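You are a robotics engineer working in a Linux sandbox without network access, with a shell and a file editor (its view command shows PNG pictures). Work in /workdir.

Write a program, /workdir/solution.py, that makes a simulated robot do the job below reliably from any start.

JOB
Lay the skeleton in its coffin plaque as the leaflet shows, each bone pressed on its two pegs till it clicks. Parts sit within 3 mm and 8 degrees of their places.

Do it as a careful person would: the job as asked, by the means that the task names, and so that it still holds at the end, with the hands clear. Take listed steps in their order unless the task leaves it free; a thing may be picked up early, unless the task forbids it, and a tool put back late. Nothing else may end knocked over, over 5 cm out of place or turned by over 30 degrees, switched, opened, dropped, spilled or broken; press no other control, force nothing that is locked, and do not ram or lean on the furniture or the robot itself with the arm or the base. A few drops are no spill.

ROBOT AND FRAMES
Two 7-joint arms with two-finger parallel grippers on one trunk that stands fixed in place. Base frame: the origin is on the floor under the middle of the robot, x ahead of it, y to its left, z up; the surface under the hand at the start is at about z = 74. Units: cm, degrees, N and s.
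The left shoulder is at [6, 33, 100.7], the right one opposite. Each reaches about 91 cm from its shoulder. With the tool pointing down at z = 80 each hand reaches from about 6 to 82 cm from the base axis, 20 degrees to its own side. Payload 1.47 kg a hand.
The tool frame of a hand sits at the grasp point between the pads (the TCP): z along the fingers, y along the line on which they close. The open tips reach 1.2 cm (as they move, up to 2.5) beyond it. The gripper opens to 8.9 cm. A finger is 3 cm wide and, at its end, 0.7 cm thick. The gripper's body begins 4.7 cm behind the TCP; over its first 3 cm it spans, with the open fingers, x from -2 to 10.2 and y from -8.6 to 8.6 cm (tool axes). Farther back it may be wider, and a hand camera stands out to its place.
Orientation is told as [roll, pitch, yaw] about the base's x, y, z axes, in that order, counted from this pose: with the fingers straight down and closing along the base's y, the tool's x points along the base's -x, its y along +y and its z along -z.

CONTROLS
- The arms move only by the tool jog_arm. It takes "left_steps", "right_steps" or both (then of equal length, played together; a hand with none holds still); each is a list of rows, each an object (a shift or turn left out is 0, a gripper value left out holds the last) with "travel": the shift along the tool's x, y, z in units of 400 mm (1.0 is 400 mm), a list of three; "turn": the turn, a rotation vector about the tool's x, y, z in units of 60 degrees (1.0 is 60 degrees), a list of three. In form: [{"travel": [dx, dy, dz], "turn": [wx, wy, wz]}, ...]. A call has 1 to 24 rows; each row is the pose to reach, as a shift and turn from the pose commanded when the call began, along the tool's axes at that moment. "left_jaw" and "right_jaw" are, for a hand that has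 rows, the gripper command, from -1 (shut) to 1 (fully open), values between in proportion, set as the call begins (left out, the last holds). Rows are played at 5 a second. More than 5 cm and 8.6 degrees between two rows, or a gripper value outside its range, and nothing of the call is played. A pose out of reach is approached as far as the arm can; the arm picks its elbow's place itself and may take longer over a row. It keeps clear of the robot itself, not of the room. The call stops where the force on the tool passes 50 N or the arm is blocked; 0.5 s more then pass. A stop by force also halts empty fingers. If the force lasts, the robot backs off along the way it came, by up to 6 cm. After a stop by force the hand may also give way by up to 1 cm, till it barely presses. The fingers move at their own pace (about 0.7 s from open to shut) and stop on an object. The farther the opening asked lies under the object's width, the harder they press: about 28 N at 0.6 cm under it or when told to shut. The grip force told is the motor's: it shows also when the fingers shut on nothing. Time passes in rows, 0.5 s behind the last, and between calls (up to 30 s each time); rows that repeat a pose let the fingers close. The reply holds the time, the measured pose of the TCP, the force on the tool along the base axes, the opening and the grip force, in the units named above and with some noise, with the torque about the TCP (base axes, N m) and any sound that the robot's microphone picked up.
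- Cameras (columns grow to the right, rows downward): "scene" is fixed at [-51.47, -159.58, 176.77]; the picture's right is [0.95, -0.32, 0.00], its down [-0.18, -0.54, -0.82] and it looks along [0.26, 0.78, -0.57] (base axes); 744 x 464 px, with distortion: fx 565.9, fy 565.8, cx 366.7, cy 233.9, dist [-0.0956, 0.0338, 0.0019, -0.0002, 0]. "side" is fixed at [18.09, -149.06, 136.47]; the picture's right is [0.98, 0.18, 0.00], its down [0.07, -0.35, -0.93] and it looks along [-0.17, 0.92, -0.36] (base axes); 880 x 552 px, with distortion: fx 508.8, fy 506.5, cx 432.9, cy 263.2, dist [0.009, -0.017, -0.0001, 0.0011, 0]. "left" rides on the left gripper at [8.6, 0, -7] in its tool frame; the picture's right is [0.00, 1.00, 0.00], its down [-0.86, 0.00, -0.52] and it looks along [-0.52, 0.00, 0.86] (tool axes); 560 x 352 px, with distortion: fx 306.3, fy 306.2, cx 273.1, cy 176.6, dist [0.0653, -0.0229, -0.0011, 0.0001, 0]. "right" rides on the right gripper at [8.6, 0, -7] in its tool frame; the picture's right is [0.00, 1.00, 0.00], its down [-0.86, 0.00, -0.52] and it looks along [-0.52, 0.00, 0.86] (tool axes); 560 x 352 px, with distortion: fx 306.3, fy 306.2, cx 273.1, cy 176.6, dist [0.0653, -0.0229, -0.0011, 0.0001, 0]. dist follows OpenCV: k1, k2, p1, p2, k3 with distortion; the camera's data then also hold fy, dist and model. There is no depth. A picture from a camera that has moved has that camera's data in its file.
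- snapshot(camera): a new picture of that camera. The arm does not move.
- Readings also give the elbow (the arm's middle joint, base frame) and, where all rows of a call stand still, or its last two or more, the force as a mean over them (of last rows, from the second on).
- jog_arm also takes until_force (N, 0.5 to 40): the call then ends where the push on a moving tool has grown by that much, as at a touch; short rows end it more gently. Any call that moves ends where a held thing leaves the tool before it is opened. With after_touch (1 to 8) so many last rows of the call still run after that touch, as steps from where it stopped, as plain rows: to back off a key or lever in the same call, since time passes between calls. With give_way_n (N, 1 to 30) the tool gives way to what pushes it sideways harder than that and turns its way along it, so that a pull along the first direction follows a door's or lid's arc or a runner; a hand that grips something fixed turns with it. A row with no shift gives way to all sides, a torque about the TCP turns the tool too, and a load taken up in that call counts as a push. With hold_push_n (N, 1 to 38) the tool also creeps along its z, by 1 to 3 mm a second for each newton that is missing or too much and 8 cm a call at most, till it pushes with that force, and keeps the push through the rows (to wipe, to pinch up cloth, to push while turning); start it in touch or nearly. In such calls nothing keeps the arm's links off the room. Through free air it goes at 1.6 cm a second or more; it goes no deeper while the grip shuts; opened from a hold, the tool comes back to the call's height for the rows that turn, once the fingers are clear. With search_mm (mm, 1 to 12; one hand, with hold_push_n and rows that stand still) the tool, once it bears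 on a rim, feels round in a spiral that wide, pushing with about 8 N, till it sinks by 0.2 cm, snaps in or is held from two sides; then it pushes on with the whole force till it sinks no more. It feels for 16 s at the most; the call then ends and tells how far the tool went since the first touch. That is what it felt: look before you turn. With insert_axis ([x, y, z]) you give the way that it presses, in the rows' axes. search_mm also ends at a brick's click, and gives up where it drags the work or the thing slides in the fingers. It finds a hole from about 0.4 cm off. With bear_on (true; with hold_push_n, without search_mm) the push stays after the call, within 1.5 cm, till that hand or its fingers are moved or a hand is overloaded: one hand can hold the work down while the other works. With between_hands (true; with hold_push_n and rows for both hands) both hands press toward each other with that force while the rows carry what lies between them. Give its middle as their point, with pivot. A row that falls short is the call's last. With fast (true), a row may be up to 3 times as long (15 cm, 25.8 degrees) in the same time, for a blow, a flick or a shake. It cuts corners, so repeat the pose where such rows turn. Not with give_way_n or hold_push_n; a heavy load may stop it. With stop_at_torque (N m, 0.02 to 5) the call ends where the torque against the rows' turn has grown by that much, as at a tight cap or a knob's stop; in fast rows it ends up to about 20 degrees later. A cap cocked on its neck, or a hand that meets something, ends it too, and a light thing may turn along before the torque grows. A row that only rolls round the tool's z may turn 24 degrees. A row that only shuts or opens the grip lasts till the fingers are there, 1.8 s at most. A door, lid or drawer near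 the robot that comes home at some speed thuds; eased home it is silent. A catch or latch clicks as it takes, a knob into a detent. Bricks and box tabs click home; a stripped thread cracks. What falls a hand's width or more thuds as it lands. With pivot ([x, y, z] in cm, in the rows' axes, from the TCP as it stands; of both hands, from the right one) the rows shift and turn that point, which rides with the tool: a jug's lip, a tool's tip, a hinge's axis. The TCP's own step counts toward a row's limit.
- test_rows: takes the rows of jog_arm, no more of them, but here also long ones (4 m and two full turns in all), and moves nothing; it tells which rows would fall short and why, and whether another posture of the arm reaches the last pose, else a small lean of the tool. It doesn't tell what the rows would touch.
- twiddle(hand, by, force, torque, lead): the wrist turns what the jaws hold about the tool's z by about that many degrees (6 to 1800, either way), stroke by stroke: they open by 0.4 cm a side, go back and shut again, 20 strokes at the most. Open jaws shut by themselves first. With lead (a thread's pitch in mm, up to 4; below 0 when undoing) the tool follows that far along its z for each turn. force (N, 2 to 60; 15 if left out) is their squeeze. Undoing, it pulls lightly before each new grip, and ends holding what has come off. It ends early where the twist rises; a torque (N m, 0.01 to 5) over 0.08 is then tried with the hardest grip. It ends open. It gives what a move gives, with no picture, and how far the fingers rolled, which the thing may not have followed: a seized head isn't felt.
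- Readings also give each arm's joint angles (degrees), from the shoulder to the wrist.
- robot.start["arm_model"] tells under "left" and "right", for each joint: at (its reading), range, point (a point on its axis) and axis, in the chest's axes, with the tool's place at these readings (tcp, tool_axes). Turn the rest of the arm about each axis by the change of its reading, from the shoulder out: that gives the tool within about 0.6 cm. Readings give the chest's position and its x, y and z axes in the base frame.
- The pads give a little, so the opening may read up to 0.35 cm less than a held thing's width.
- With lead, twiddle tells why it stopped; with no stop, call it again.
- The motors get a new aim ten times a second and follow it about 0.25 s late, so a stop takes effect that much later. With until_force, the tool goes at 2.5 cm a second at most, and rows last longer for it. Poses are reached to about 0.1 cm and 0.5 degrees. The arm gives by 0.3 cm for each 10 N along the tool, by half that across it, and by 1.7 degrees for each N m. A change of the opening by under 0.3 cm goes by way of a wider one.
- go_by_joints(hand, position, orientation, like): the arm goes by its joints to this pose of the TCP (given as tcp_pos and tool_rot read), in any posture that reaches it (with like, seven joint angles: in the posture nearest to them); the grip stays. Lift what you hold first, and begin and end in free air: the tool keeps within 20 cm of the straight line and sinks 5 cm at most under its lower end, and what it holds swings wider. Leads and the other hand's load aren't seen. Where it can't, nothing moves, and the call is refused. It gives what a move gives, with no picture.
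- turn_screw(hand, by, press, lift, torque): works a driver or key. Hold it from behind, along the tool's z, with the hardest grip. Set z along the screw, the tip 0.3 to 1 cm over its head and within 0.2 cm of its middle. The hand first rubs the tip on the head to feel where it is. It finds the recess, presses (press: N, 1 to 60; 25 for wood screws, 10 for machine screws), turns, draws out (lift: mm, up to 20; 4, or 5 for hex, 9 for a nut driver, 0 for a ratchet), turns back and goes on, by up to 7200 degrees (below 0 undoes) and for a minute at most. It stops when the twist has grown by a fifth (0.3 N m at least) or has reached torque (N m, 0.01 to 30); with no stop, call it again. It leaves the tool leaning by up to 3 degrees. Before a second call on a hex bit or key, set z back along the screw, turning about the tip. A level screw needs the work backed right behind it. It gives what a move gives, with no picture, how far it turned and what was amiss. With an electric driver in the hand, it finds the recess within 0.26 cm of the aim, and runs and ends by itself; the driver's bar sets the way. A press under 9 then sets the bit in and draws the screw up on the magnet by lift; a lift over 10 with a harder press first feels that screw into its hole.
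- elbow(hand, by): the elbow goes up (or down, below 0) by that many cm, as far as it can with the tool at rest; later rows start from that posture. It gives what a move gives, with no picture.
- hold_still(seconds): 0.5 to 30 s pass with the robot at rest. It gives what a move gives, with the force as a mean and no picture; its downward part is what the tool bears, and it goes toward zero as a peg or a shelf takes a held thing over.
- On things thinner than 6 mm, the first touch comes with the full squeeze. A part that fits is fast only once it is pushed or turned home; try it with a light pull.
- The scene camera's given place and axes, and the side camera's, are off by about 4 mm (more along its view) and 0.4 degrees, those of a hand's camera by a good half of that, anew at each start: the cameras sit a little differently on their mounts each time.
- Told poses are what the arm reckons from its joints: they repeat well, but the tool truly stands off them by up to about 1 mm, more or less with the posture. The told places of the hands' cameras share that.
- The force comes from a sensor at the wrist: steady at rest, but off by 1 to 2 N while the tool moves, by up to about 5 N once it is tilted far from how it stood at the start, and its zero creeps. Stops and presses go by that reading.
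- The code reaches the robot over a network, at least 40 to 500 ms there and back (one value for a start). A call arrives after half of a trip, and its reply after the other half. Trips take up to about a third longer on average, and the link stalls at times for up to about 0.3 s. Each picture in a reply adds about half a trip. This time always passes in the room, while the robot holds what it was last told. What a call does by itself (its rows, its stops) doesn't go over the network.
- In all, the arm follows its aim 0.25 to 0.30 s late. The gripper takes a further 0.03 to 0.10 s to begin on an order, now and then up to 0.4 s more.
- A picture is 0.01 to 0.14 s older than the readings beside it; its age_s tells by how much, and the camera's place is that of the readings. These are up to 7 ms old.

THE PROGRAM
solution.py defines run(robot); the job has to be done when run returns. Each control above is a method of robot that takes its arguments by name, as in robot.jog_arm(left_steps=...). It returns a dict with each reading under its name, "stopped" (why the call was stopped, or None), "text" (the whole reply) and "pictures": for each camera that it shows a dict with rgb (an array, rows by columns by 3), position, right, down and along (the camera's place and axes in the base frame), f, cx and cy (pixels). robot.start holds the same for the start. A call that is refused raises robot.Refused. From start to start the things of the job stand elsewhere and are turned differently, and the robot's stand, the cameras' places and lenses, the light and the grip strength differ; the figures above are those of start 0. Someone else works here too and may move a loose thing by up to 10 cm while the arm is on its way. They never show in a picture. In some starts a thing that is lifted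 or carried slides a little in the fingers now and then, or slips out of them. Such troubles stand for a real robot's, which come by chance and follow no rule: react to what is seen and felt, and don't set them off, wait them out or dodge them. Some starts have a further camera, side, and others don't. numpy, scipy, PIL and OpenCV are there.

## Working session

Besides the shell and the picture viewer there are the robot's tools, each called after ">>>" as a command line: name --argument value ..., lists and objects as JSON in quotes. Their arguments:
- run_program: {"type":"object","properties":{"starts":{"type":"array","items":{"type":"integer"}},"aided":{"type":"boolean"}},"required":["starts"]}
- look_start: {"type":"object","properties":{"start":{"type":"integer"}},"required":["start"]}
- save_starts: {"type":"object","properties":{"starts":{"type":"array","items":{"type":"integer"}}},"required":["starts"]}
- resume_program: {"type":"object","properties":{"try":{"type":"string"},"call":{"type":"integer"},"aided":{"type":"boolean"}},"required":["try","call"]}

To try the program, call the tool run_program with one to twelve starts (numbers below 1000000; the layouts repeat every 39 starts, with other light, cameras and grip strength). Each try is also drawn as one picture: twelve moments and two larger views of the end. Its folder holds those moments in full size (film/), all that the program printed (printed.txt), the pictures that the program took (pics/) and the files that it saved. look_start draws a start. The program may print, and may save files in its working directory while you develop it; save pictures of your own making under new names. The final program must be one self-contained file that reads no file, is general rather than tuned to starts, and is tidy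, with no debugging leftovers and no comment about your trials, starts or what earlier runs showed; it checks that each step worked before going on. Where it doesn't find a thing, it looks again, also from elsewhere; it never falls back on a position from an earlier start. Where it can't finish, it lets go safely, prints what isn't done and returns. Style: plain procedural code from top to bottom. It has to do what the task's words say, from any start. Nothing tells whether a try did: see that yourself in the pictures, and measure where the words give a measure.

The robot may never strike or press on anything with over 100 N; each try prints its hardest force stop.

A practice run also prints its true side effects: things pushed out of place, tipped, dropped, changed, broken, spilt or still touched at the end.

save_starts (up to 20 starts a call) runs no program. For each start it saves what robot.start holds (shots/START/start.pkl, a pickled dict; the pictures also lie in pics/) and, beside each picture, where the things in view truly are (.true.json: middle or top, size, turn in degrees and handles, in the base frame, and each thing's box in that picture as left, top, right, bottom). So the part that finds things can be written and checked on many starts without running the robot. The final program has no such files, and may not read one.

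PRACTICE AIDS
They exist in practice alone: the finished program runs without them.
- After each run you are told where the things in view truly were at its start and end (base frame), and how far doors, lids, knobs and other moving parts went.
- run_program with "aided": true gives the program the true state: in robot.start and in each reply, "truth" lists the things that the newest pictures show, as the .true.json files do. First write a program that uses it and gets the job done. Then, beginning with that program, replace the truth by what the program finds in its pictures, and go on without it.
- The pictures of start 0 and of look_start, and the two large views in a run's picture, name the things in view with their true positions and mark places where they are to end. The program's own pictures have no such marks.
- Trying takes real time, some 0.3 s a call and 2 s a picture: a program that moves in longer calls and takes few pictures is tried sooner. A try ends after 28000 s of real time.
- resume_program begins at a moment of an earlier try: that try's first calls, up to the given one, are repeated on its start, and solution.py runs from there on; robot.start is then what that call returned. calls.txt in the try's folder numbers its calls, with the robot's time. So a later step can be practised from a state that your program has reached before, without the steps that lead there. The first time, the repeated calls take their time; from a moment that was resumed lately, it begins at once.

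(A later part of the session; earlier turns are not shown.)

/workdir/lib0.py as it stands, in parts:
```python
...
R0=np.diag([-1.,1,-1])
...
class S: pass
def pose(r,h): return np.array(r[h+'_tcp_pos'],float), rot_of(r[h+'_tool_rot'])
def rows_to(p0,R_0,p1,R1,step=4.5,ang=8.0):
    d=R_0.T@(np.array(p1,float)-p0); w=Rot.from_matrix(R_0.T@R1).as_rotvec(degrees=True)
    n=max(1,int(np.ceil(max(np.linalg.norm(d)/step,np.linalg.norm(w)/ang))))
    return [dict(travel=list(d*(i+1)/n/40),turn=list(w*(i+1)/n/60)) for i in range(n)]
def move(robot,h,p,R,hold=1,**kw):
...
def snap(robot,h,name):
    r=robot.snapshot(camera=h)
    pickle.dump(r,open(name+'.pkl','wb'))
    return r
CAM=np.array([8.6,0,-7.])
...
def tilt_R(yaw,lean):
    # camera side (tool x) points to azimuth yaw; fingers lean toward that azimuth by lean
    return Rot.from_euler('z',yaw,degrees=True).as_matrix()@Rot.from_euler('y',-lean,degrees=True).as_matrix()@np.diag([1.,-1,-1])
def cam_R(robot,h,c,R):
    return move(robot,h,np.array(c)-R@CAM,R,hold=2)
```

View /workdir/v/a.png

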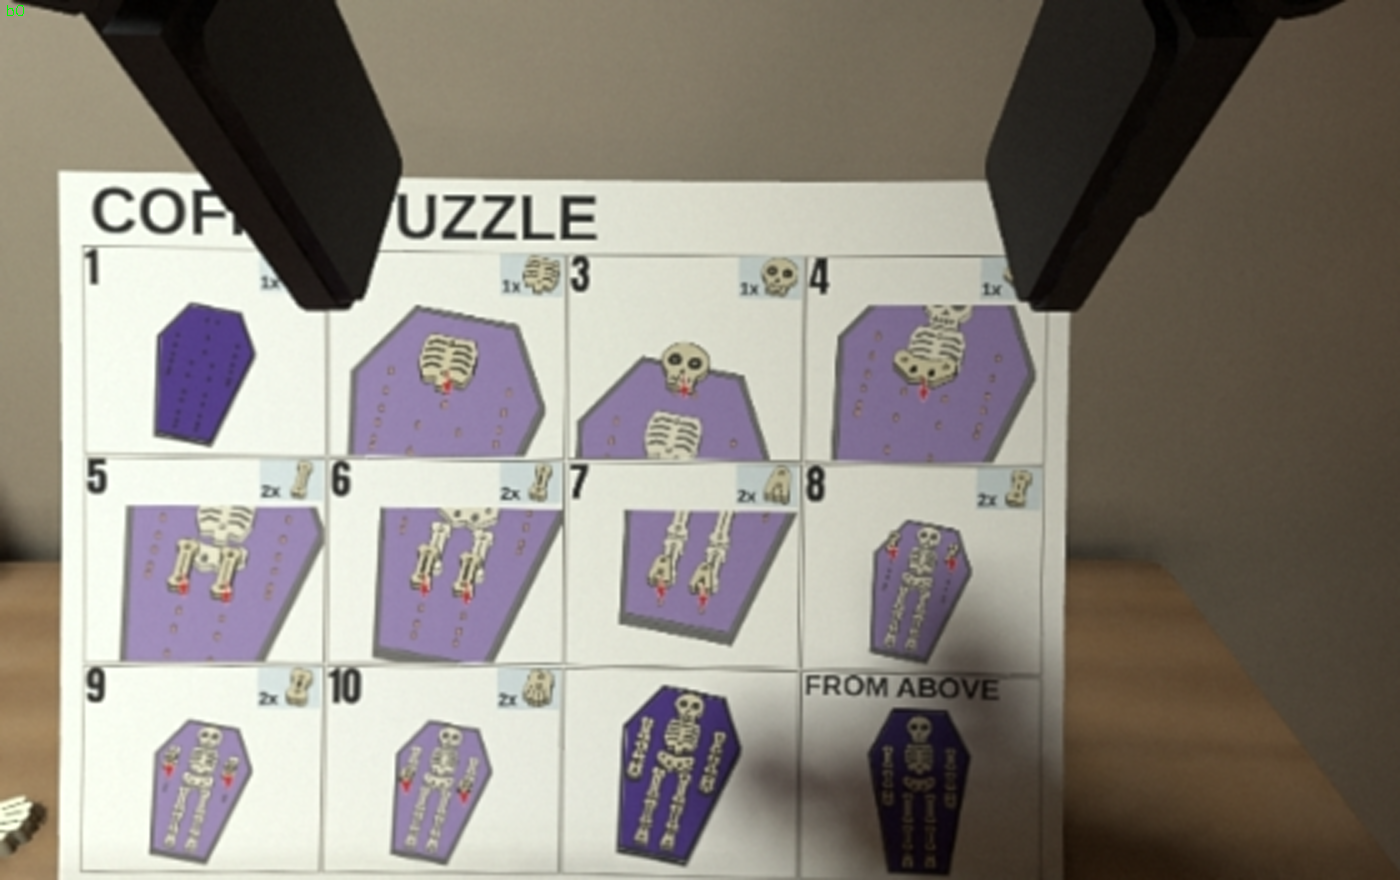

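View /workdir/v/b.png

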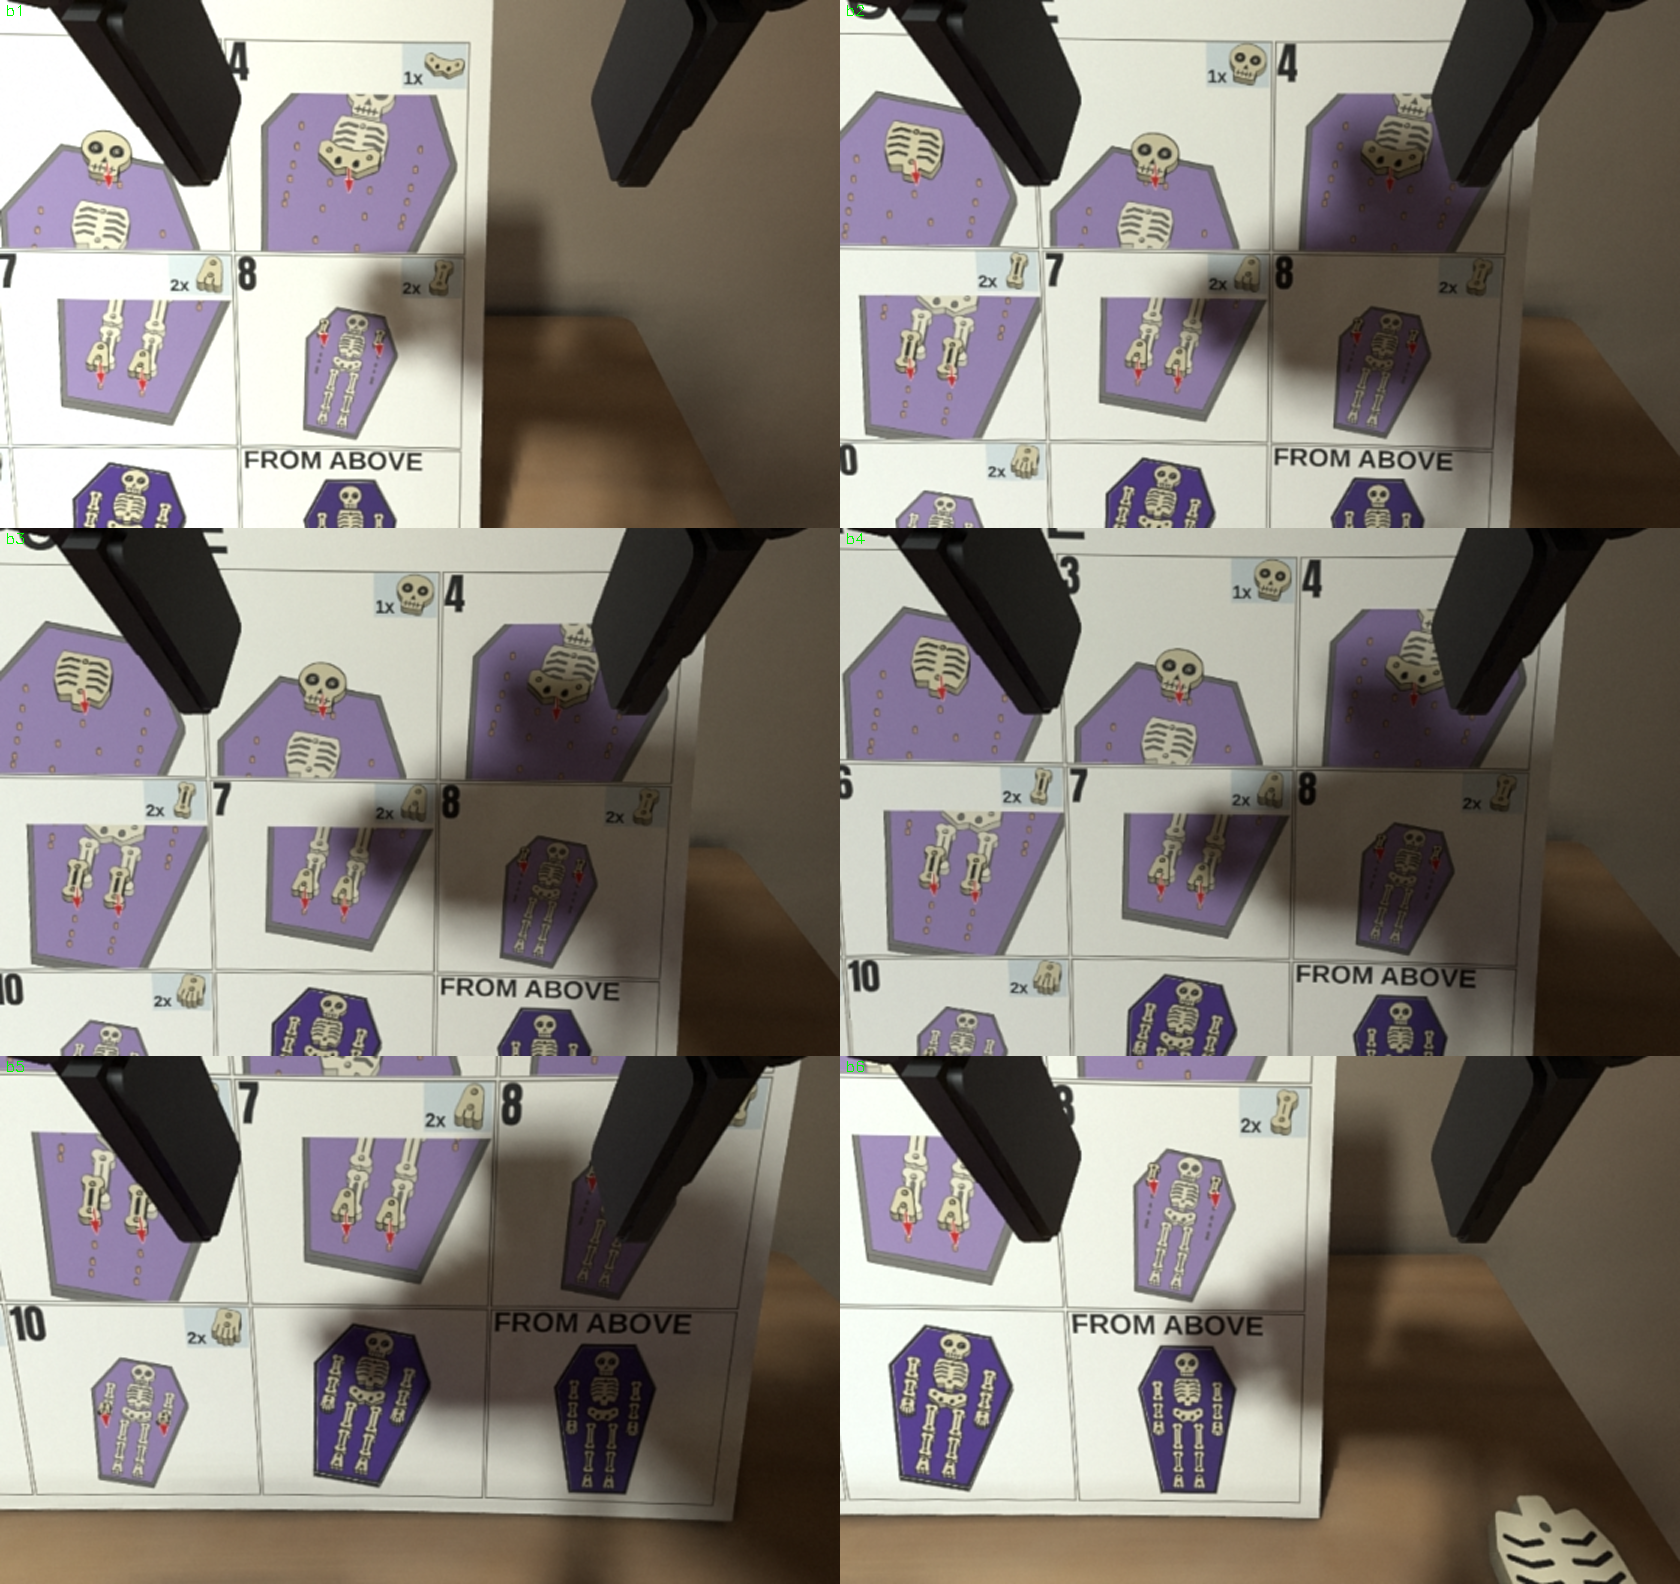

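View /workdir/v/c.png

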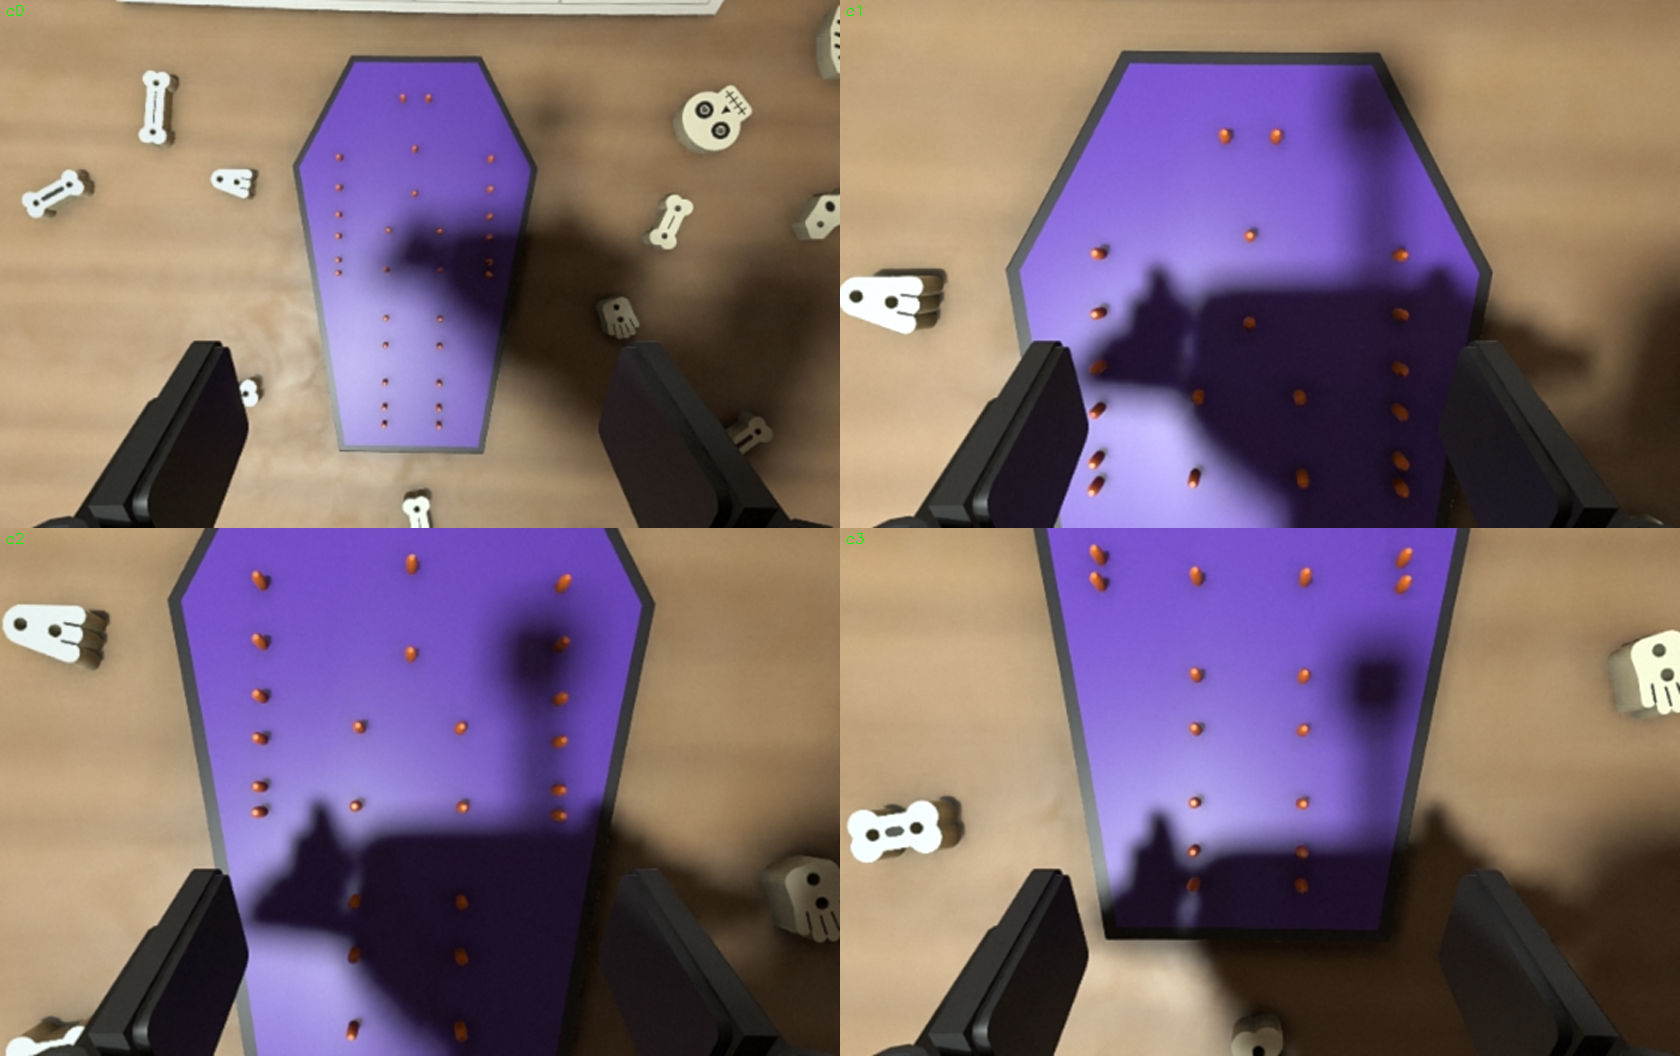

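View /workdir/v/d.png

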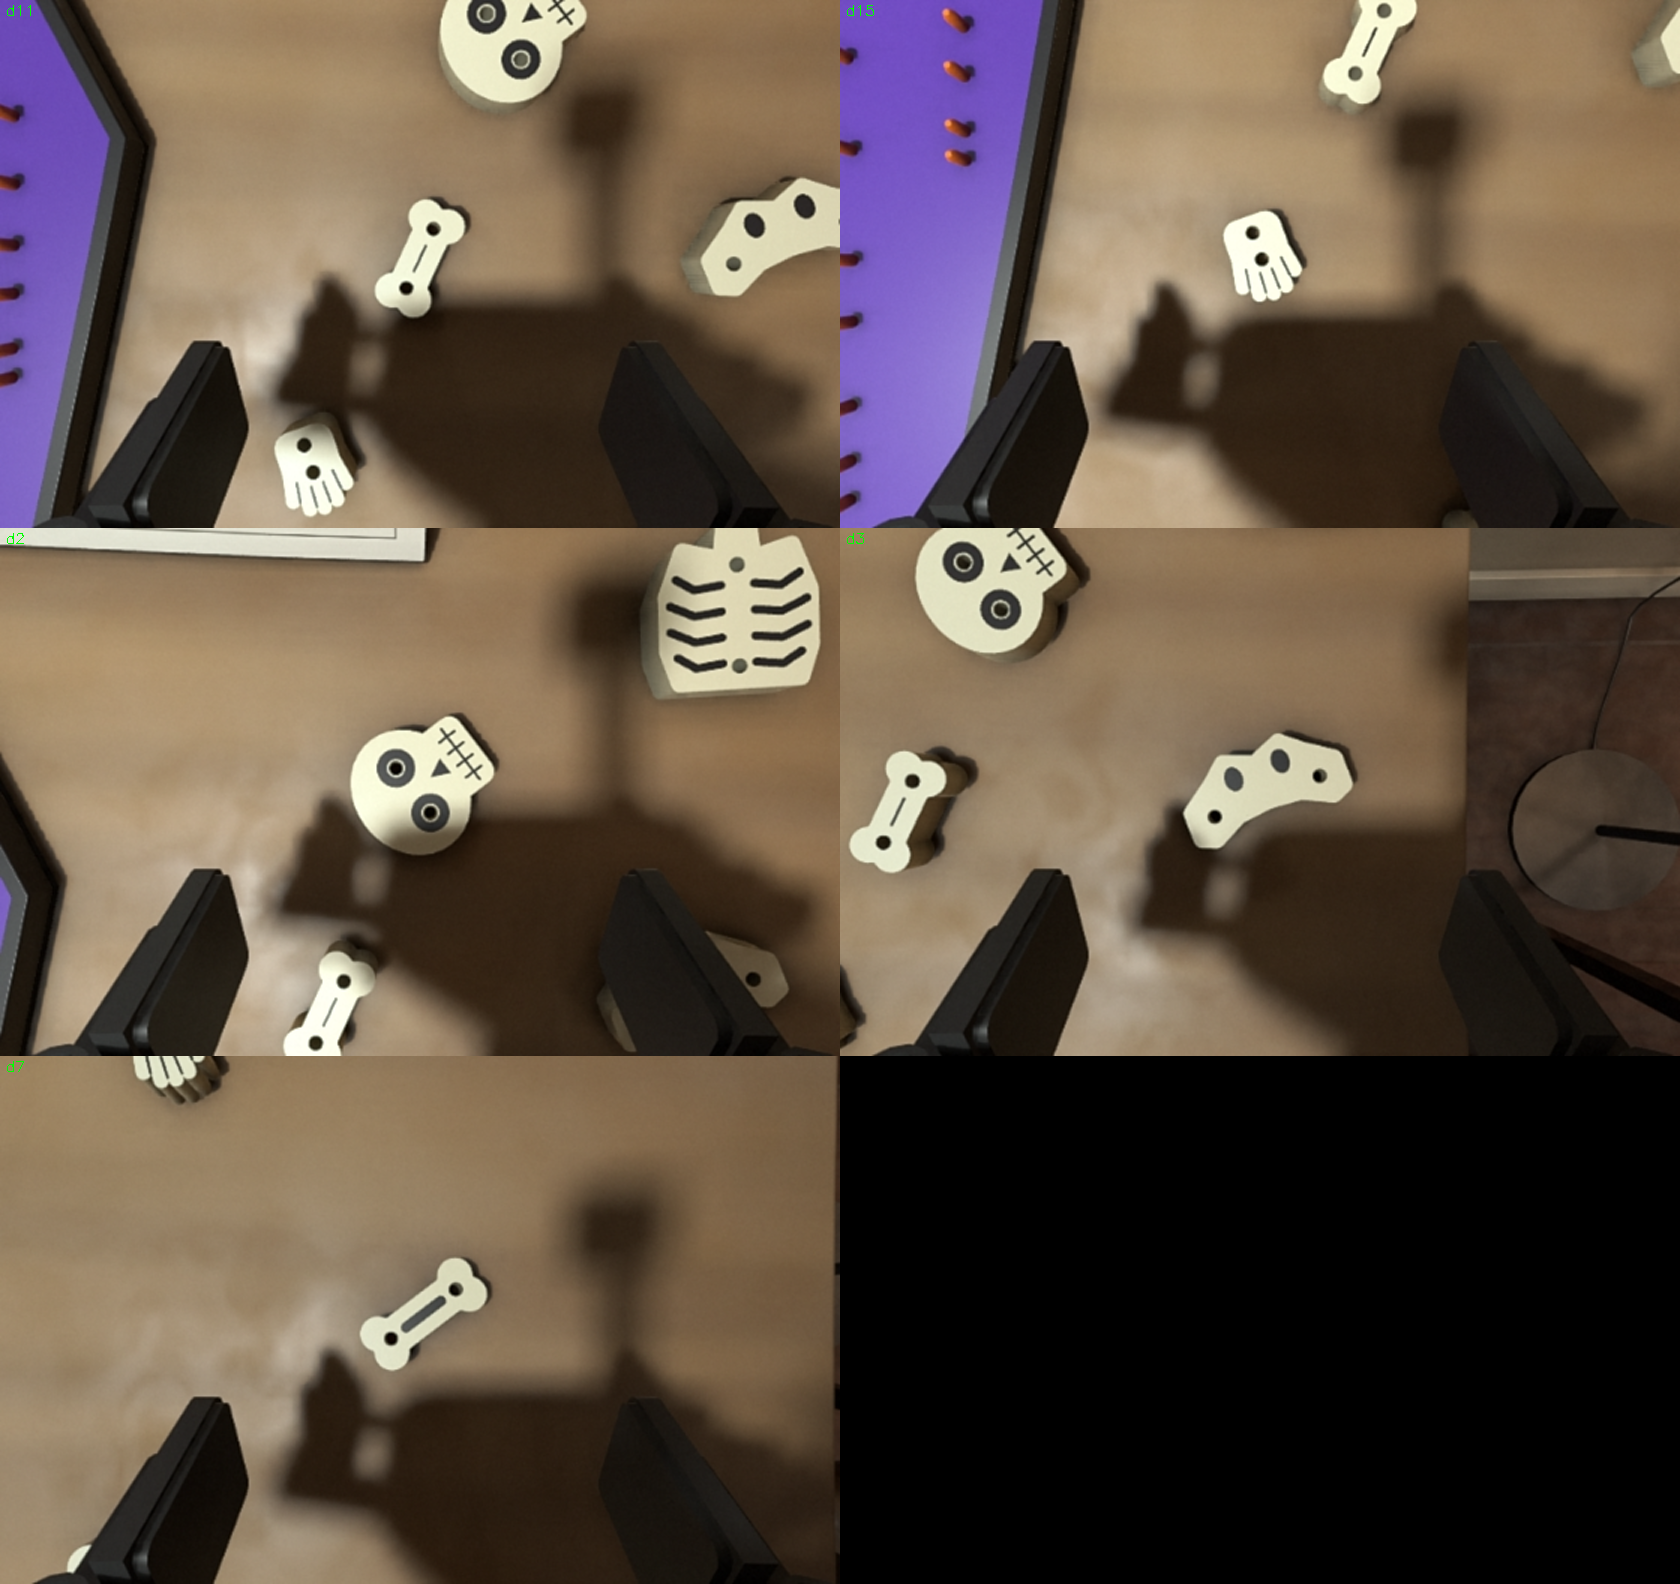

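```bash
cd /workdir; cat lib0.py > solution.py; cat >> solution.py <<'E'
def rpy(R): return list(Rot.from_matrix(R@R0).as_euler('xyz',degrees=True))
def run(robot):
    S.r=robot.start
    T=robot.start['truth']
    for h,sg in (('left',1),('right',-1)):
        S.r=robot.go_by_joints(hand=h,position=[42,sg*38,98],orientation=rpy(tilt_R(sg*8,0)),like=[0,0,0,90,0,90,0])
        print(S.r['text'])
    for h,sg in (('right',-1),('left',1)):
        k=0
        for c,az,ln in (([59,-1,106],-sg*20,31),([52,0,100],-sg*60,15),([66,0,100],-sg*0,45),([59,-sg*8,98],-sg*90,45),([59,sg*10,98],-sg*90,0),([66,-1,90],-sg*20,31),([58,-1,90],-sg*20,31),([50,-1,90],-sg*20,31),([44,-1,88],-sg*20,0),([52,-1,88],-sg*20,0)):
            R=tilt_R(az,ln)
            if (np.array(c)-R@CAM)[2]<80: c=[c[0],c[1],c[2]+80-(np.array(c)-R@CAM)[2]]
            cam_R(robot,h,c,R); snap(robot,h,'p_%s_%d'%(h,k)); k+=1
        for i,t in enumerate(T):
            c=t['centre']
            if 'plaque' in t['name'] or (c[1]>0)!=(sg>0): continue
            az=np.degrees(np.arctan2(c[1]-sg*33,c[0]-6))
            move(robot,h,S.r[h+'_tcp_pos'][:2]+[84],pose(S.r,h)[1])
            cam_R(robot,h,[c[0],c[1],89],tilt_R(az,31)); snap(robot,h,'b_%s_%d'%(h,i))
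        move(robot,h,[45,sg*22,85],tilt_R(-sg*10,0))
        if h=='right':
            for j in range(4): move(robot,h,[45,sg*12,85],tilt_R(-sg*10,0))
            for j in range(4): move(robot,h,[45+0.03*j,sg*12,85],tilt_R(-sg*10,0),hold=0)
            for jaw in (0.5,0,-0.4,-0.6,-1):
                r=move(robot,h,[45,sg*12,85],tilt_R(-sg*10,0),hold=4,right_jaw=jaw); print('jaw',jaw,r['right_gripper_width']); snap(robot,h,'j_%d'%round(jaw*10))
            for ln in (0,15,30,45):
                R=tilt_R(10,ln)
                move(robot,h,[48,-13,78],R)
                p0,Ra=pose(S.r,h)
                S.r=robot.jog_arm(right_steps=rows_to(p0,Ra,p0+[0,0,-3],Ra,step=0.15),until_force=3)
                print('touch',ln,S.r['text'])
                S.r=robot.hold_still(seconds=0.5); print('hold',S.r['right_tcp_pos'],S.r['right_mean force'])
                move(robot,h,[48,-13,78],R)
        move(robot,h,[42,sg*38,98],tilt_R(sg*8,0))
E
```

```text
(no output)
```

>>> run_program --starts '[3]' --aided true

```text
start 3: the program ran to its end; ended at 175 s after 125 calls; force stops 0; side effects: none; picture: runs/006_start3/film.png
truly, at the start (base frame, cm): coffin plaque middle [59.4, -0.7, 75.0], turned -90.0 degrees; flat skeleton ribcage middle [74.5, -31.3, 74.5], turned 93.0 degrees; flat skeleton skull middle [68.9, -21.5, 74.5], turned 38.0 degrees; flat skeleton pelvis middle [62.6, -30.0, 74.5], turned 111.0 degrees; thigh bone middle [69.6, 17.6, 74.5], turned 85.0 degrees; thigh bone middle [39.8, -1.3, 74.5], turned -79.0 degrees; shin bone middle [63.5, 24.6, 74.5], turned 31.0 degrees; shin bone middle [46.5, -23.3, 74.5], turned 37.0 degrees; flat skeleton foot middle [64.5, 12.3, 74.5], turned -10.0 degrees; flat skeleton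 foot middle [38.3, -13.6, 74.5], turned -23.0 degrees; upper arm bone middle [38.6, 20.2, 74.5], turned 132.0 degrees; upper arm bone middle [61.7, -18.6, 74.5], turned -115.0 degrees; forearm bone middle [33.9, 3.3, 74.5], turned 68.0 degrees; forearm bone middle [49.3, 11.9, 74.5], turned 9.0 degrees; flat skeleton hand middle [79.8, 25.0, 74.5], turned 15.0 degrees; flat skeleton hand middle [54.9, -15.2, 74.5], turned -71.0 degrees
truly, at the end (base frame, cm): coffin plaque middle [59.4, -0.7, 75.0], turned -90.0 degrees; flat skeleton ribcage middle [74.5, -31.3, 74.5], turned 93.0 degrees; flat skeleton skull middle [68.9, -21.5, 74.5], turned 38.0 degrees; flat skeleton pelvis middle [62.6, -30.0, 74.5], turned 111.0 degrees; thigh bone middle [69.6, 17.6, 74.5], turned 85.0 degrees; thigh bone middle [39.8, -1.3, 74.5], turned -79.0 degrees; shin bone middle [63.5, 24.6, 74.5], turned 31.0 degrees; shin bone middle [46.5, -23.3, 74.5], turned 37.0 degrees; flat skeleton foot middle [64.5, 12.3, 74.5], turned -10.0 degrees; flat skeleton foot middle [38.3, -13.6, 74.5], turned -23.0 degrees; upper arm bone middle [38.6, 20.2, 74.5], turned 132.0 degrees; upper arm bone middle [61.7, -18.6, 74.5], turned -115.0 degrees; forearm bone middle [33.9, 3.3, 74.5], turned 68.0 degrees; forearm bone middle [49.3, 11.9, 74.5], turned 9.0 degrees; flat skeleton hand middle [79.8, 25.0, 74.5], turned 15.0 degrees; flat skeleton hand middle [54.9, -15.2, 74.5], turned -71.0 degrees
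ove left [35.92  1.94 81.  ] -> [35.94  2.   81.01] [0.1, 0.1, 160.0] None t 140.6 pics [] [-28.0, 29.7, 74.5, 133.9, -41.9, 45.6, 56.3]
move left [43.92  1.94 81.  ] -> [43.94  1.94 80.95] [0.2, -0.3, 159.9] None t 142.4 pics [] [-21.3, 37.4, 65.0, 120.2, -44.2, 51.7, 49.5]
move left [43.94  1.94 84.  ] -> [43.91  1.94 84.  ] [0.2, -0.3, 159.9] None t 143.9 pics [] [-24.2, 34.4, 69.2, 119.6, -40.1, 54.5, 47.1]
move left [65.94 18.49 78.57] -> [65.93 18.43 78.64] [-0.2, 31.1, 166.1] None t 146.4 pics [] [-28.2, 41.9, 39.9, 111.8, -84.7, 16.7, 62.4]
move left [65.93 18.43 84.  ] -> [65.92 18.43 83.97] [-0.2, 31.1, 166.1] None t 148.0 pics [] [-33.4, 35.8, 46.7, 114.7, -71.7, 19.3, 51.7]
move left [59.77 25.14 78.57] -> [59.77 25.14 78.59] [0.4, 30.9, 172.0] None t 149.8 pics [] [-35.8, 31.0, 36.9, 124.8, -96.8, 9.6, 78.3]
move left [59.77 25.14 84.  ] -> [59.75 25.16 83.99] [0.4, 30.9, 172.0] None t 151.4 pics [] [-42.3, 22.0, 44.0, 130.2, -72.1, 8.8, 57.0]
move left [60.95 13.56 78.57] -> [60.97 13.5  78.54] [-0.2, 30.9, 160.5] None t 153.1 pics [] [-24.6, 37.5, 39.9, 118.1, -90.0, 14.6, 69.1]
move left [60.97 13.5  84.  ] -> [60.98 13.61 84.  ] [-0.2, 30.9, 160.6] None t 154.7 pics [] [-30.7, 30.3, 47.2, 121.8, -73.1, 15.8, 55.0]
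move left [35.09 21.58 78.57] -> [35.13 21.58 78.53] [-0.2, 31.0, 158.4] None t 157.4 pics [] [-106.1, 13.5, 113.5, 161.4, -147.7, 7.3, 129.9]
move left [35.13 21.58 84.  ] -> [35.13 21.54 83.95] [-0.2, 31.1, 158.4] None t 159.1 pics [] [-169.0, 19.4, 168.7, 167.0, -111.0, -7.9, 90.9]
move left [31.32  6.05 78.57] -> [31.32  6.05 78.62] [0.1, 31.0, 133.1] None t 161.4 pics [] [-37.1, 11.4, 72.7, 150.7, -143.6, 5.5, 128.3]
move left [31.32  6.05 84.  ] -> [31.32  6.06 83.93] [0.1, 31.0, 133.2] None t 163.5 pics [] [-130.6, 7.3, 161.8, 153.5, -119.6, -7.0, 105.2]
move left [45.91 13.55 78.57] -> [45.94 13.61 78.65] [-0.1, 30.9, 153.8] None t 166.1 pics [] [-39.8, 22.3, 54.8, 141.2, -118.9, 10.2, 98.6]
move left [45.94 13.61 84.  ] -> [45.88 13.56 83.94] [-0.1, 31.0, 153.8] None t 167.8 pics [] [-39.1, 4.5, 51.8, 147.6, -83.8, -3.9, 70.4]
move left [76.06 25.41 78.57] -> [76.   25.52 78.59] [0.0, 31.1, 173.9] None t 170.5 pics [] [-28.6, 54.4, 40.4, 91.9, -72.2, 24.0, 46.4]
move left [45 22 85] -> [45.06 21.93 85.06] [-0.2, 0.3, 170.2] None t 173.3 pics [] [-77.2, 23.8, 94.1, 138.5, -33.1, 48.1, 30.8]
move left [42 38 98] -> [42.07 38.11 98.02] [0.4, -0.4, -172.0] None t 175.2 pics [] [-117.4, 43.7, 123.3, 132.8, -35.6, 77.9, 31.6]
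```

```bash
cd /workdir; R=$(ls -d runs/*|tail -1); echo $R; grep -v -E "^(left_|chest)" $R/printed.txt | sed 's/pics \[\]//' | cut -c1-220
```

```text
runs/006_start3
time: 3.9
right_tcp_pos: [54.31, -31.89, 97.7]
right_tool_rot: [0.0, -0.1, -0.1]
right_force: [0.0, -0.1, 0.0]
right_moment: [0.01, 0.0, 0.0]
right_gripper_width: 8.89
right_grip_force: 0.1
right_joint angles: [102.9, -34.5, -86.2, 110.6, -35.8, 75.1, -152.0]
right_elbow: [14.8, -47.71, 125.01]
time: 7.8
right_tcp_pos: [42.02, -38.01, 98.0]
right_tool_rot: [-0.1, 0.2, 172.1]
right_force: [-0.1, -0.1, 0.1]
right_moment: [0.02, -0.01, -0.01]
right_gripper_width: 8.89
right_grip_force: 0.0
right_joint angles: [-8.2, -21.2, 0.3, 135.9, 0.2, 65.0, -0.1]
right_elbow: [0.4, -32.2, 129.9]
move right [55.46 -2.29 95.57] -> [55.47 -2.26 95.49] [-0.2, 30.7, -160.4] None t 10.7  [8.3, 6.7, 24.3, 123.6, -24.1, 21.8, 32.3]
move right [48.75 -5.63 91.01] -> [48.75 -5.74 90.97] [0.1, 14.9, -119.8] None t 13.3  [-0.8, 3.4, 31.5, 127.8, 9.2, 36.6, -36.5]
move right [64.87  0.   88.97] -> [6.493e+01 3.000e-02 8.906e+01] [-0.1, 45.3, 179.7] None t 16.6  [45.8, 28.8, -17.3, 105.3, -63.1, 16.9, 90.5]
move right [59.    6.87 86.97] -> [58.93  6.87 86.97] [-0.3, 44.9, -89.9] None t 20.4  [-28.8, 75.0, 77.3, 98.2, -47.6, 37.1, -41.3]
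move right [ 59.  -18.6  91. ] -> [ 59.01 -18.61  90.98] [0.1, 0.0, -89.9] None t 23.0  [-44.0, 47.8, 78.8, 100.2, -48.9, 74.9, -43.9]
move right [62.46 -2.29 80.  ] -> [62.5  -2.27 80.04] [0.1, 30.9, -159.9] None t 26.4  [-14.1, 45.8, 46.6, 106.3, -84.2, 27.9, 67.8]
move right [54.46 -2.29 80.  ] -> [54.42 -2.35 79.93] [0.0, 31.0, -160.4] None t 28.2  [-14.9, 35.0, 47.0, 120.9, -91.2, 24.5, 83.5]
move right [46.46 -2.29 80.  ] -> [46.47 -2.25 80.03] [0.0, 31.0, -159.9] None t 30.3  [-16.9, 25.6, 51.9, 133.1, -96.5, 23.2, 96.6]
move right [35.92 -3.94 81.  ] -> [35.95 -3.95 80.94] [-0.2, 0.0, -160.0] None t 32.5  [-33.6, 28.0, 77.2, 136.8, -40.7, 44.2, 53.7]
move right [43.92 -3.94 81.  ] -> [43.93 -3.94 81.  ] [-0.2, -0.1, -160.0] None t 34.3  [-25.0, 34.7, 65.7, 123.5, -42.7, 49.5, 47.3]
move right [43.93 -3.94 84.  ] -> [43.91 -3.93 84.  ] [-0.2, 0.0, -160.0] None t 35.8  [-29.2, 32.6, 71.4, 122.8, -39.6, 52.9, 45.5]
move right [ 70.73 -31.39  78.57] -> [ 70.74 -31.4   78.81] [0.1, 31.0, -178.5] None t 38.7  [-36.3, 44.8, 37.6, 105.6, -77.3, 17.6, 55.5]
move right [ 70.74 -31.4   84.  ] -> [ 70.77 -31.3   83.97] [0.1, 31.0, -178.5] None t 40.3  [-41.7, 40.1, 45.2, 107.7, -68.6, 22.0, 47.7]
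move right [ 65.2  -22.18  78.57] -> [ 65.1  -22.26  78.53] [0.0, 31.1, -169.8] None t 42.1  [-32.2, 39.7, 39.3, 114.8, -87.3, 15.3, 66.1]
move right [ 65.1  -22.26  84.  ] -> [ 65.2  -22.23  83.98] [0.0, 31.1, -169.8] None t 43.7  [-37.8, 33.2, 46.5, 117.9, -72.3, 17.4, 53.5]
move right [ 58.84 -30.2   78.57] -> [ 58.86 -30.28  78.58] [-0.1, 30.8, -176.6] None t 45.4  [-41.3, 28.9, 36.2, 127.0, -99.8, 8.2, 81.1]
move right [ 58.86 -30.28  84.  ] -> [ 58.87 -30.29  84.07] [-0.1, 30.8, -176.6] None t 47.1  [-47.5, 19.0, 42.9, 133.2, -71.0, 6.4, 56.1]
move right [37.05 -3.88 78.57] -> [37.09 -3.77 78.4 ] [0.3, 31.1, -136.7] None t 49.8  [-30.0, 23.1, 61.7, 144.6, -122.0, 12.7, 100.7]
move right [37.09 -3.77 84.  ] -> [37.12 -3.77 83.92] [0.5, 31.1, -136.7] None t 51.5  [-30.1, 1.3, 59.2, 148.7, -92.7, -5.8, 80.0]
move right [ 42.84 -24.18  78.57] -> [ 42.76 -24.2   78.59] [-0.1, 30.8, -166.6] None t 53.7  [-54.5, 9.2, 58.8, 147.8, -148.1, 3.5, 136.0]
move right [ 42.76 -24.2   84.  ] -> [ 42.75 -24.17  84.01] [0.0, 30.8, -166.6] None t 56.3  [-107.0, 32.1, 105.2, 159.9, -97.2, 20.3, 70.9]
move right [ 35.07 -15.54  78.57] -> [ 35.1  -15.48  78.56] [0.0, 31.0, -148.9] None t 58.0  [-80.6, 35.3, 90.0, 163.2, -123.4, 24.0, 89.5]
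move right [ 35.1  -15.48  84.  ] -> [ 35.17 -15.52  84.04] [0.0, 31.0, -148.9] None t 59.6  [-105.9, 33.9, 116.7, 167.5, -96.3, 17.9, 67.8]
move right [ 58.05 -19.54  78.57] -> [ 58.02 -19.59  78.53] [0.1, 30.8, -165.6] None t 62.0  [-50.6, 44.2, 61.0, 127.4, -102.9, 26.6, 73.6]
move right [ 58.02 -19.59  84.  ] -> [ 57.99 -19.6   84.02] [0.1, 30.8, -165.6] None t 63.6  [-56.8, 36.2, 68.6, 130.0, -87.8, 24.9, 63.4]
move right [ 51.36 -16.49  78.57] -> [ 51.4  -16.47  78.56] [-0.2, 31.3, -160.2] None t 65.3  [-53.9, 39.2, 65.6, 137.4, -110.6, 24.3, 81.8]
move right [ 45 -22  85] -> [ 45.   -22.03  85.  ] [0.0, 0.0, -169.9] None t 67.5  [-75.1, 34.2, 93.4, 137.2, -43.7, 54.3, 38.2]
move right [ 45 -12  85] -> [ 44.95 -12.01  85.03] [0.1, 0.0, -170.0] None t 69.1  [-50.8, 31.7, 83.0, 129.8, -40.4, 53.7, 47.8]
move right [ 45 -12  85] -> [ 45.03 -11.97  84.92] [0.0, 0.0, -169.9] None t 70.2  [-50.4, 31.8, 82.6, 129.7, -40.6, 53.5, 47.8]
move right [ 45 -12  85] -> [ 45.05 -12.01  85.02] [0.0, 0.0, -170.0] None t 71.3  [-50.6, 31.7, 82.8, 129.6, -40.5, 53.6, 47.8]
move right [ 45 -12  85] -> [ 44.92 -11.98  85.03] [0.0, 0.0, -170.0] None t 72.5  [-50.8, 31.7, 83.0, 129.8, -40.4, 53.6, 47.8]
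move right [ 45. -12.  85.] -> [ 45.01 -11.98  85.03] [0.0, 0.0, -169.9] None t 73.4  [-50.5, 31.7, 82.8, 129.6, -40.4, 53.6, 47.8]
move right [ 45.03 -12.    85.  ] -> [ 45.01 -11.98  85.03] [0.0, 0.0, -169.9] None t 74.3  [-50.6, 31.7, 82.8, 129.6, -40.4, 53.6, 47.8]
move right [ 45.06 -12.    85.  ] -> [ 45.14 -12.09  84.95] [0.0, 0.0, -170.4] None t 75.2  [-50.3, 31.7, 82.4, 129.5, -40.4, 53.5, 48.0]
move right [ 45.09 -12.    85.  ] -> [ 45.04 -11.97  85.01] [0.1, 0.0, -169.9] None t 76.2  [-50.5, 31.7, 82.7, 129.6, -40.4, 53.6, 47.7]
move right [ 45 -12  85] -> [ 45.04 -11.97  85.01] [0.1, 0.0, -169.9] None t 77.9  [-50.5, 31.7, 82.7, 129.6, -40.4, 53.6, 47.7]
jaw 0.5 6.68
move right [ 45 -12  85] -> [ 45.04 -11.97  85.01] [0.1, 0.0, -169.9] None t 79.9  [-50.5, 31.7, 82.7, 129.6, -40.4, 53.6, 47.7]
jaw 0 4.47
move right [ 45 -12  85] -> [ 44.95 -12.02  85.  ] [-0.4, 0.1, -169.9] None t 82.0  [-51.3, 31.8, 83.2, 130.1, -40.4, 53.1, 47.5]
jaw -0.4 2.68
move right [ 45 -12  85] -> [ 44.95 -12.01  85.  ] [0.1, 0.0, -170.4] None t 84.0  [-50.7, 31.5, 82.8, 129.8, -40.2, 53.5, 48.1]
jaw -0.6 1.79
move right [ 45 -12  85] -> [ 45.05 -12.03  84.98] [0.1, 0.0, -169.9] None t 86.0  [-50.5, 31.6, 82.7, 129.6, -40.3, 53.6, 47.6]
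jaw -1 0.0
move right [ 48 -13  78] -> [ 47.97 -12.94  77.98] [0.1, -0.1, -169.9] None t 87.6  [-37.6, 39.2, 65.0, 125.9, -50.6, 48.0, 50.5]
touch 0 time: 90.8
right_tcp_pos: [48.0, -12.98, 76.44]
right_tool_rot: [0.1, 0.0, -169.9]
right_force: [-0.1, 0.0, 0.7]
right_moment: [-0.02, 0.0, -0.01]
right_gripper_width: 0.0
right_grip_force: 19.1
right_joint angles: [-35.6, 40.5, 62.1, 125.8, -52.6, 46.3, 51.6]
right_elbow: [25.69, -41.42, 121.4]
right joints allow a turn about the tool's z of: [200.0, -240.0]
stopped in row 12 (right hand): the force on the tool changed by as much as was asked; the commanded pose now lies on the row's line, as far along as the tool got
hold [48.01, -12.97, 76.44] [0.03, 0.05, 0.51]
move right [ 48 -13  78] -> [ 47.98 -12.98  77.94] [0.1, 0.0, -169.9] None t 93.1  [-37.3, 38.8, 64.6, 126.0, -50.2, 47.5, 50.2]
move right [ 48 -13  78] -> [ 47.9  -13.02  78.02] [-0.4, 15.1, -170.1] None t 94.4  [-38.0, 28.7, 60.0, 136.6, -67.2, 27.8, 66.3]
touch 15 time: 97.3
right_tcp_pos: [48.04, -13.05, 76.72]
right_tool_rot: [-0.4, 15.1, -170.1]
right_force: [-0.3, -0.2, 0.9]
right_moment: [-0.01, 0.0, 0.0]
right_gripper_width: 0.0
right_grip_force: 20.1
right_joint angles: [-35.1, 30.4, 56.6, 135.7, -70.7, 27.3, 68.8]
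right_elbow: [22.7, -39.4, 124.5]
right joints allow a turn about the tool's z of: [210.0, -240.0]
stopped in row 11 (right hand): the force on the tool changed by as much as was asked; the commanded pose now lies on the row's line, as far along as the tool got
hold [48.04, -13.05, 76.72] [-0.23, -0.1, 0.74]
move right [ 48 -13  78] -> [ 47.91 -13.01  78.01] [0.1, 15.0, -169.9] None t 99.6  [-37.2, 28.3, 59.5, 136.4, -66.8, 28.1, 66.2]
move right [ 48 -13  78] -> [ 48.1  -12.94  78.05] [0.1, 29.9, -170.2] None t 100.9  [-29.6, 22.4, 50.2, 139.0, -104.9, 19.8, 104.4]
touch 30 time: 103.7
right_tcp_pos: [48.02, -13.01, 76.86]
right_tool_rot: [0.1, 29.8, -170.2]
right_force: [-1.1, -0.2, 1.2]
right_moment: [0.0, -0.01, 0.0]
right_gripper_width: 0.0
right_grip_force: 19.1
right_joint angles: [-28.8, 25.1, 49.5, 138.5, -108.4, 21.5, 106.9]
right_elbow: [21.5, -37.0, 125.8]
right joints allow a turn about the tool's z of: [80.0, -360.0]
stopped in row 10 (right hand): the force on the tool changed by as much as was asked; the commanded pose now lies on the row's line, as far along as the tool got
hold [48.04, -13.01, 76.86] [-0.75, -0.12, 0.67]
move right [ 48 -13  78] -> [ 48.01 -12.92  77.94] [0.1, 29.9, -170.2] None t 106.0  [-29.4, 22.5, 50.1, 139.1, -105.0, 19.9, 104.6]
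move right [ 48 -13  78] -> [ 47.97 -13.02  78.05] [-0.1, 44.7, -169.8] None t 107.3  [-32.5, 23.2, 56.6, 144.1, -137.2, 32.6, 136.2]
touch 45 time: 110.3
right_tcp_pos: [48.03, -13.06, 76.79]
right_tool_rot: [-0.1, 44.6, -169.8]
right_force: [-1.1, -0.4, 0.9]
right_moment: [-0.02, -0.02, 0.0]
right_gripper_width: 0.0
right_grip_force: 19.6
right_joint angles: [-31.3, 26.4, 55.1, 143.9, -138.9, 35.2, 136.2]
right_elbow: [21.7, -37.51, 125.6]
right joints allow a turn about the tool's z of: [110.0, -360.0]
stopped in row 11 (right hand): the force on the tool changed by as much as was asked; the commanded pose now lies on the row's line, as far along as the tool got
hold [48.03, -13.06, 76.79] [-0.85, -0.35, 0.51]
move right [ 48 -13  78] -> [ 47.97 -13.02  77.94] [-0.2, 45.5, -169.9] None t 112.6  [-32.6, 23.6, 56.9, 144.5, -138.4, 33.9, 137.3]
move right [ 42 -38  98] -> [ 41.94 -37.93  98.1 ] [-0.1, -0.1, 171.9] None t 116.1  [15.8, -22.7, -21.0, 135.4, -8.6, 66.3, 7.9]
move left [55.46  0.29 95.57] -> [55.46  0.28 95.49] [0.2, 30.9, 160.2] None t 119.0  [10.5, 8.6, 24.1, 121.0, -27.1, 22.9, 35.9]
move left [48.75  5.63 91.01] -> [48.79  5.67 91.09] [0.1, 15.0, 120.0] None t 121.7  [-2.1, 3.5, 32.8, 127.5, 9.2, 36.9, -36.3]
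move left [64.87  0.   88.97] -> [ 6.484e+01 -3.000e-02  8.901e+01] [0.0, 45.2, 180.0] None t 124.9  [44.0, 28.5, -15.1, 105.3, -64.7, 17.5, 91.2]
move left [59.   -6.87 86.97] -> [58.99 -6.77 86.98] [-0.3, 44.8, 89.6] None t 128.7  [-29.0, 74.8, 77.2, 98.5, -48.0, 36.7, -41.2]
move left [59.  18.6 91. ] -> [59.01 18.53 91.02] [0.1, 0.0, 90.2] None t 131.3  [-43.8, 47.9, 78.8, 100.0, -48.8, 75.1, -43.6]
move left [62.46  0.29 80.  ] -> [62.37  0.3  79.94] [0.2, 30.8, 159.7] None t 134.8  [-11.1, 46.8, 46.0, 104.3, -83.4, 28.8, 68.1]
move left [54.46  0.29 80.  ] -> [54.42  0.31 79.93] [-0.2, 31.1, 160.1] None t 136.6  [-12.4, 36.9, 47.6, 118.6, -90.8, 27.0, 83.8]
move left [46.46  0.29 80.  ] -> [46.49  0.18 80.07] [-0.2, 31.1, 160.1] None t 138.4  [-12.5, 27.0, 50.7, 130.7, -94.6, 25.5, 96.7]
move left [35.92  1.94 81.  ] -> [35.94  2.   81.01] [0.1, 0.1, 160.0] None t 140.6  [-28.0, 29.7, 74.5, 133.9, -41.9, 45.6, 56.3]
move left [43.92  1.94 81.  ] -> [43.94  1.94 80.95] [0.2, -0.3, 159.9] None t 142.4  [-21.3, 37.4, 65.0, 120.2, -44.2, 51.7, 49.5]
move left [43.94  1.94 84.  ] -> [43.91  1.94 84.  ] [0.2, -0.3, 159.9] None t 143.9  [-24.2, 34.4, 69.2, 119.6, -40.1, 54.5, 47.1]
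move left [65.94 18.49 78.57] -> [65.93 18.43 78.64] [-0.2, 31.1, 166.1] None t 146.4  [-28.2, 41.9, 39.9, 111.8, -84.7, 16.7, 62.4]
move left [65.93 18.43 84.  ] -> [65.92 18.43 83.97] [-0.2, 31.1, 166.1] None t 148.0  [-33.4, 35.8, 46.7, 114.7, -71.7, 19.3, 51.7]
move left [59.77 25.14 78.57] -> [59.77 25.14 78.59] [0.4, 30.9, 172.0] None t 149.8  [-35.8, 31.0, 36.9, 124.8, -96.8, 9.6, 78.3]
move left [59.77 25.14 84.  ] -> [59.75 25.16 83.99] [0.4, 30.9, 172.0] None t 151.4  [-42.3, 22.0, 44.0, 130.2, -72.1, 8.8, 57.0]
move left [60.95 13.56 78.57] -> [60.97 13.5  78.54] [-0.2, 30.9, 160.5] None t 153.1  [-24.6, 37.5, 39.9, 118.1, -90.0, 14.6, 69.1]
move left [60.97 13.5  84.  ] -> [60.98 13.61 84.  ] [-0.2, 30.9, 160.6] None t 154.7  [-30.7, 30.3, 47.2, 121.8, -73.1, 15.8, 55.0]
move left [35.09 21.58 78.57] -> [35.13 21.58 78.53] [-0.2, 31.0, 158.4] None t 157.4  [-106.1, 13.5, 113.5, 161.4, -147.7, 7.3, 129.9]
move left [35.13 21.58 84.  ] -> [35.13 21.54 83.95] [-0.2, 31.1, 158.4] None t 159.1  [-169.0, 19.4, 168.7, 167.0, -111.0, -7.9, 90.9]
move left [31.32  6.05 78.57] -> [31.32  6.05 78.62] [0.1, 31.0, 133.1] None t 161.4  [-37.1, 11.4, 72.7, 150.7, -143.6, 5.5, 128.3]
move left [31.32  6.05 84.  ] -> [31.32  6.06 83.93] [0.1, 31.0, 133.2] None t 163.5  [-130.6, 7.3, 161.8, 153.5, -119.6, -7.0, 105.2]
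move left [45.91 13.55 78.57] -> [45.94 13.61 78.65] [-0.1, 30.9, 153.8] None t 166.1  [-39.8, 22.3, 54.8, 141.2, -118.9, 10.2, 98.6]
move left [45.94 13.61 84.  ] -> [45.88 13.56 83.94] [-0.1, 31.0, 153.8] None t 167.8  [-39.1, 4.5, 51.8, 147.6, -83.8, -3.9, 70.4]
move left [76.06 25.41 78.57] -> [76.   25.52 78.59] [0.0, 31.1, 173.9] None t 170.5  [-28.6, 54.4, 40.4, 91.9, -72.2, 24.0, 46.4]
move left [45 22 85] -> [45.06 21.93 85.06] [-0.2, 0.3, 170.2] None t 173.3  [-77.2, 23.8, 94.1, 138.5, -33.1, 48.1, 30.8]
move left [42 38 98] -> [42.07 38.11 98.02] [0.4, -0.4, -172.0] None t 175.2  [-117.4, 43.7, 123.3, 132.8, -35.6, 77.9, 31.6]
```

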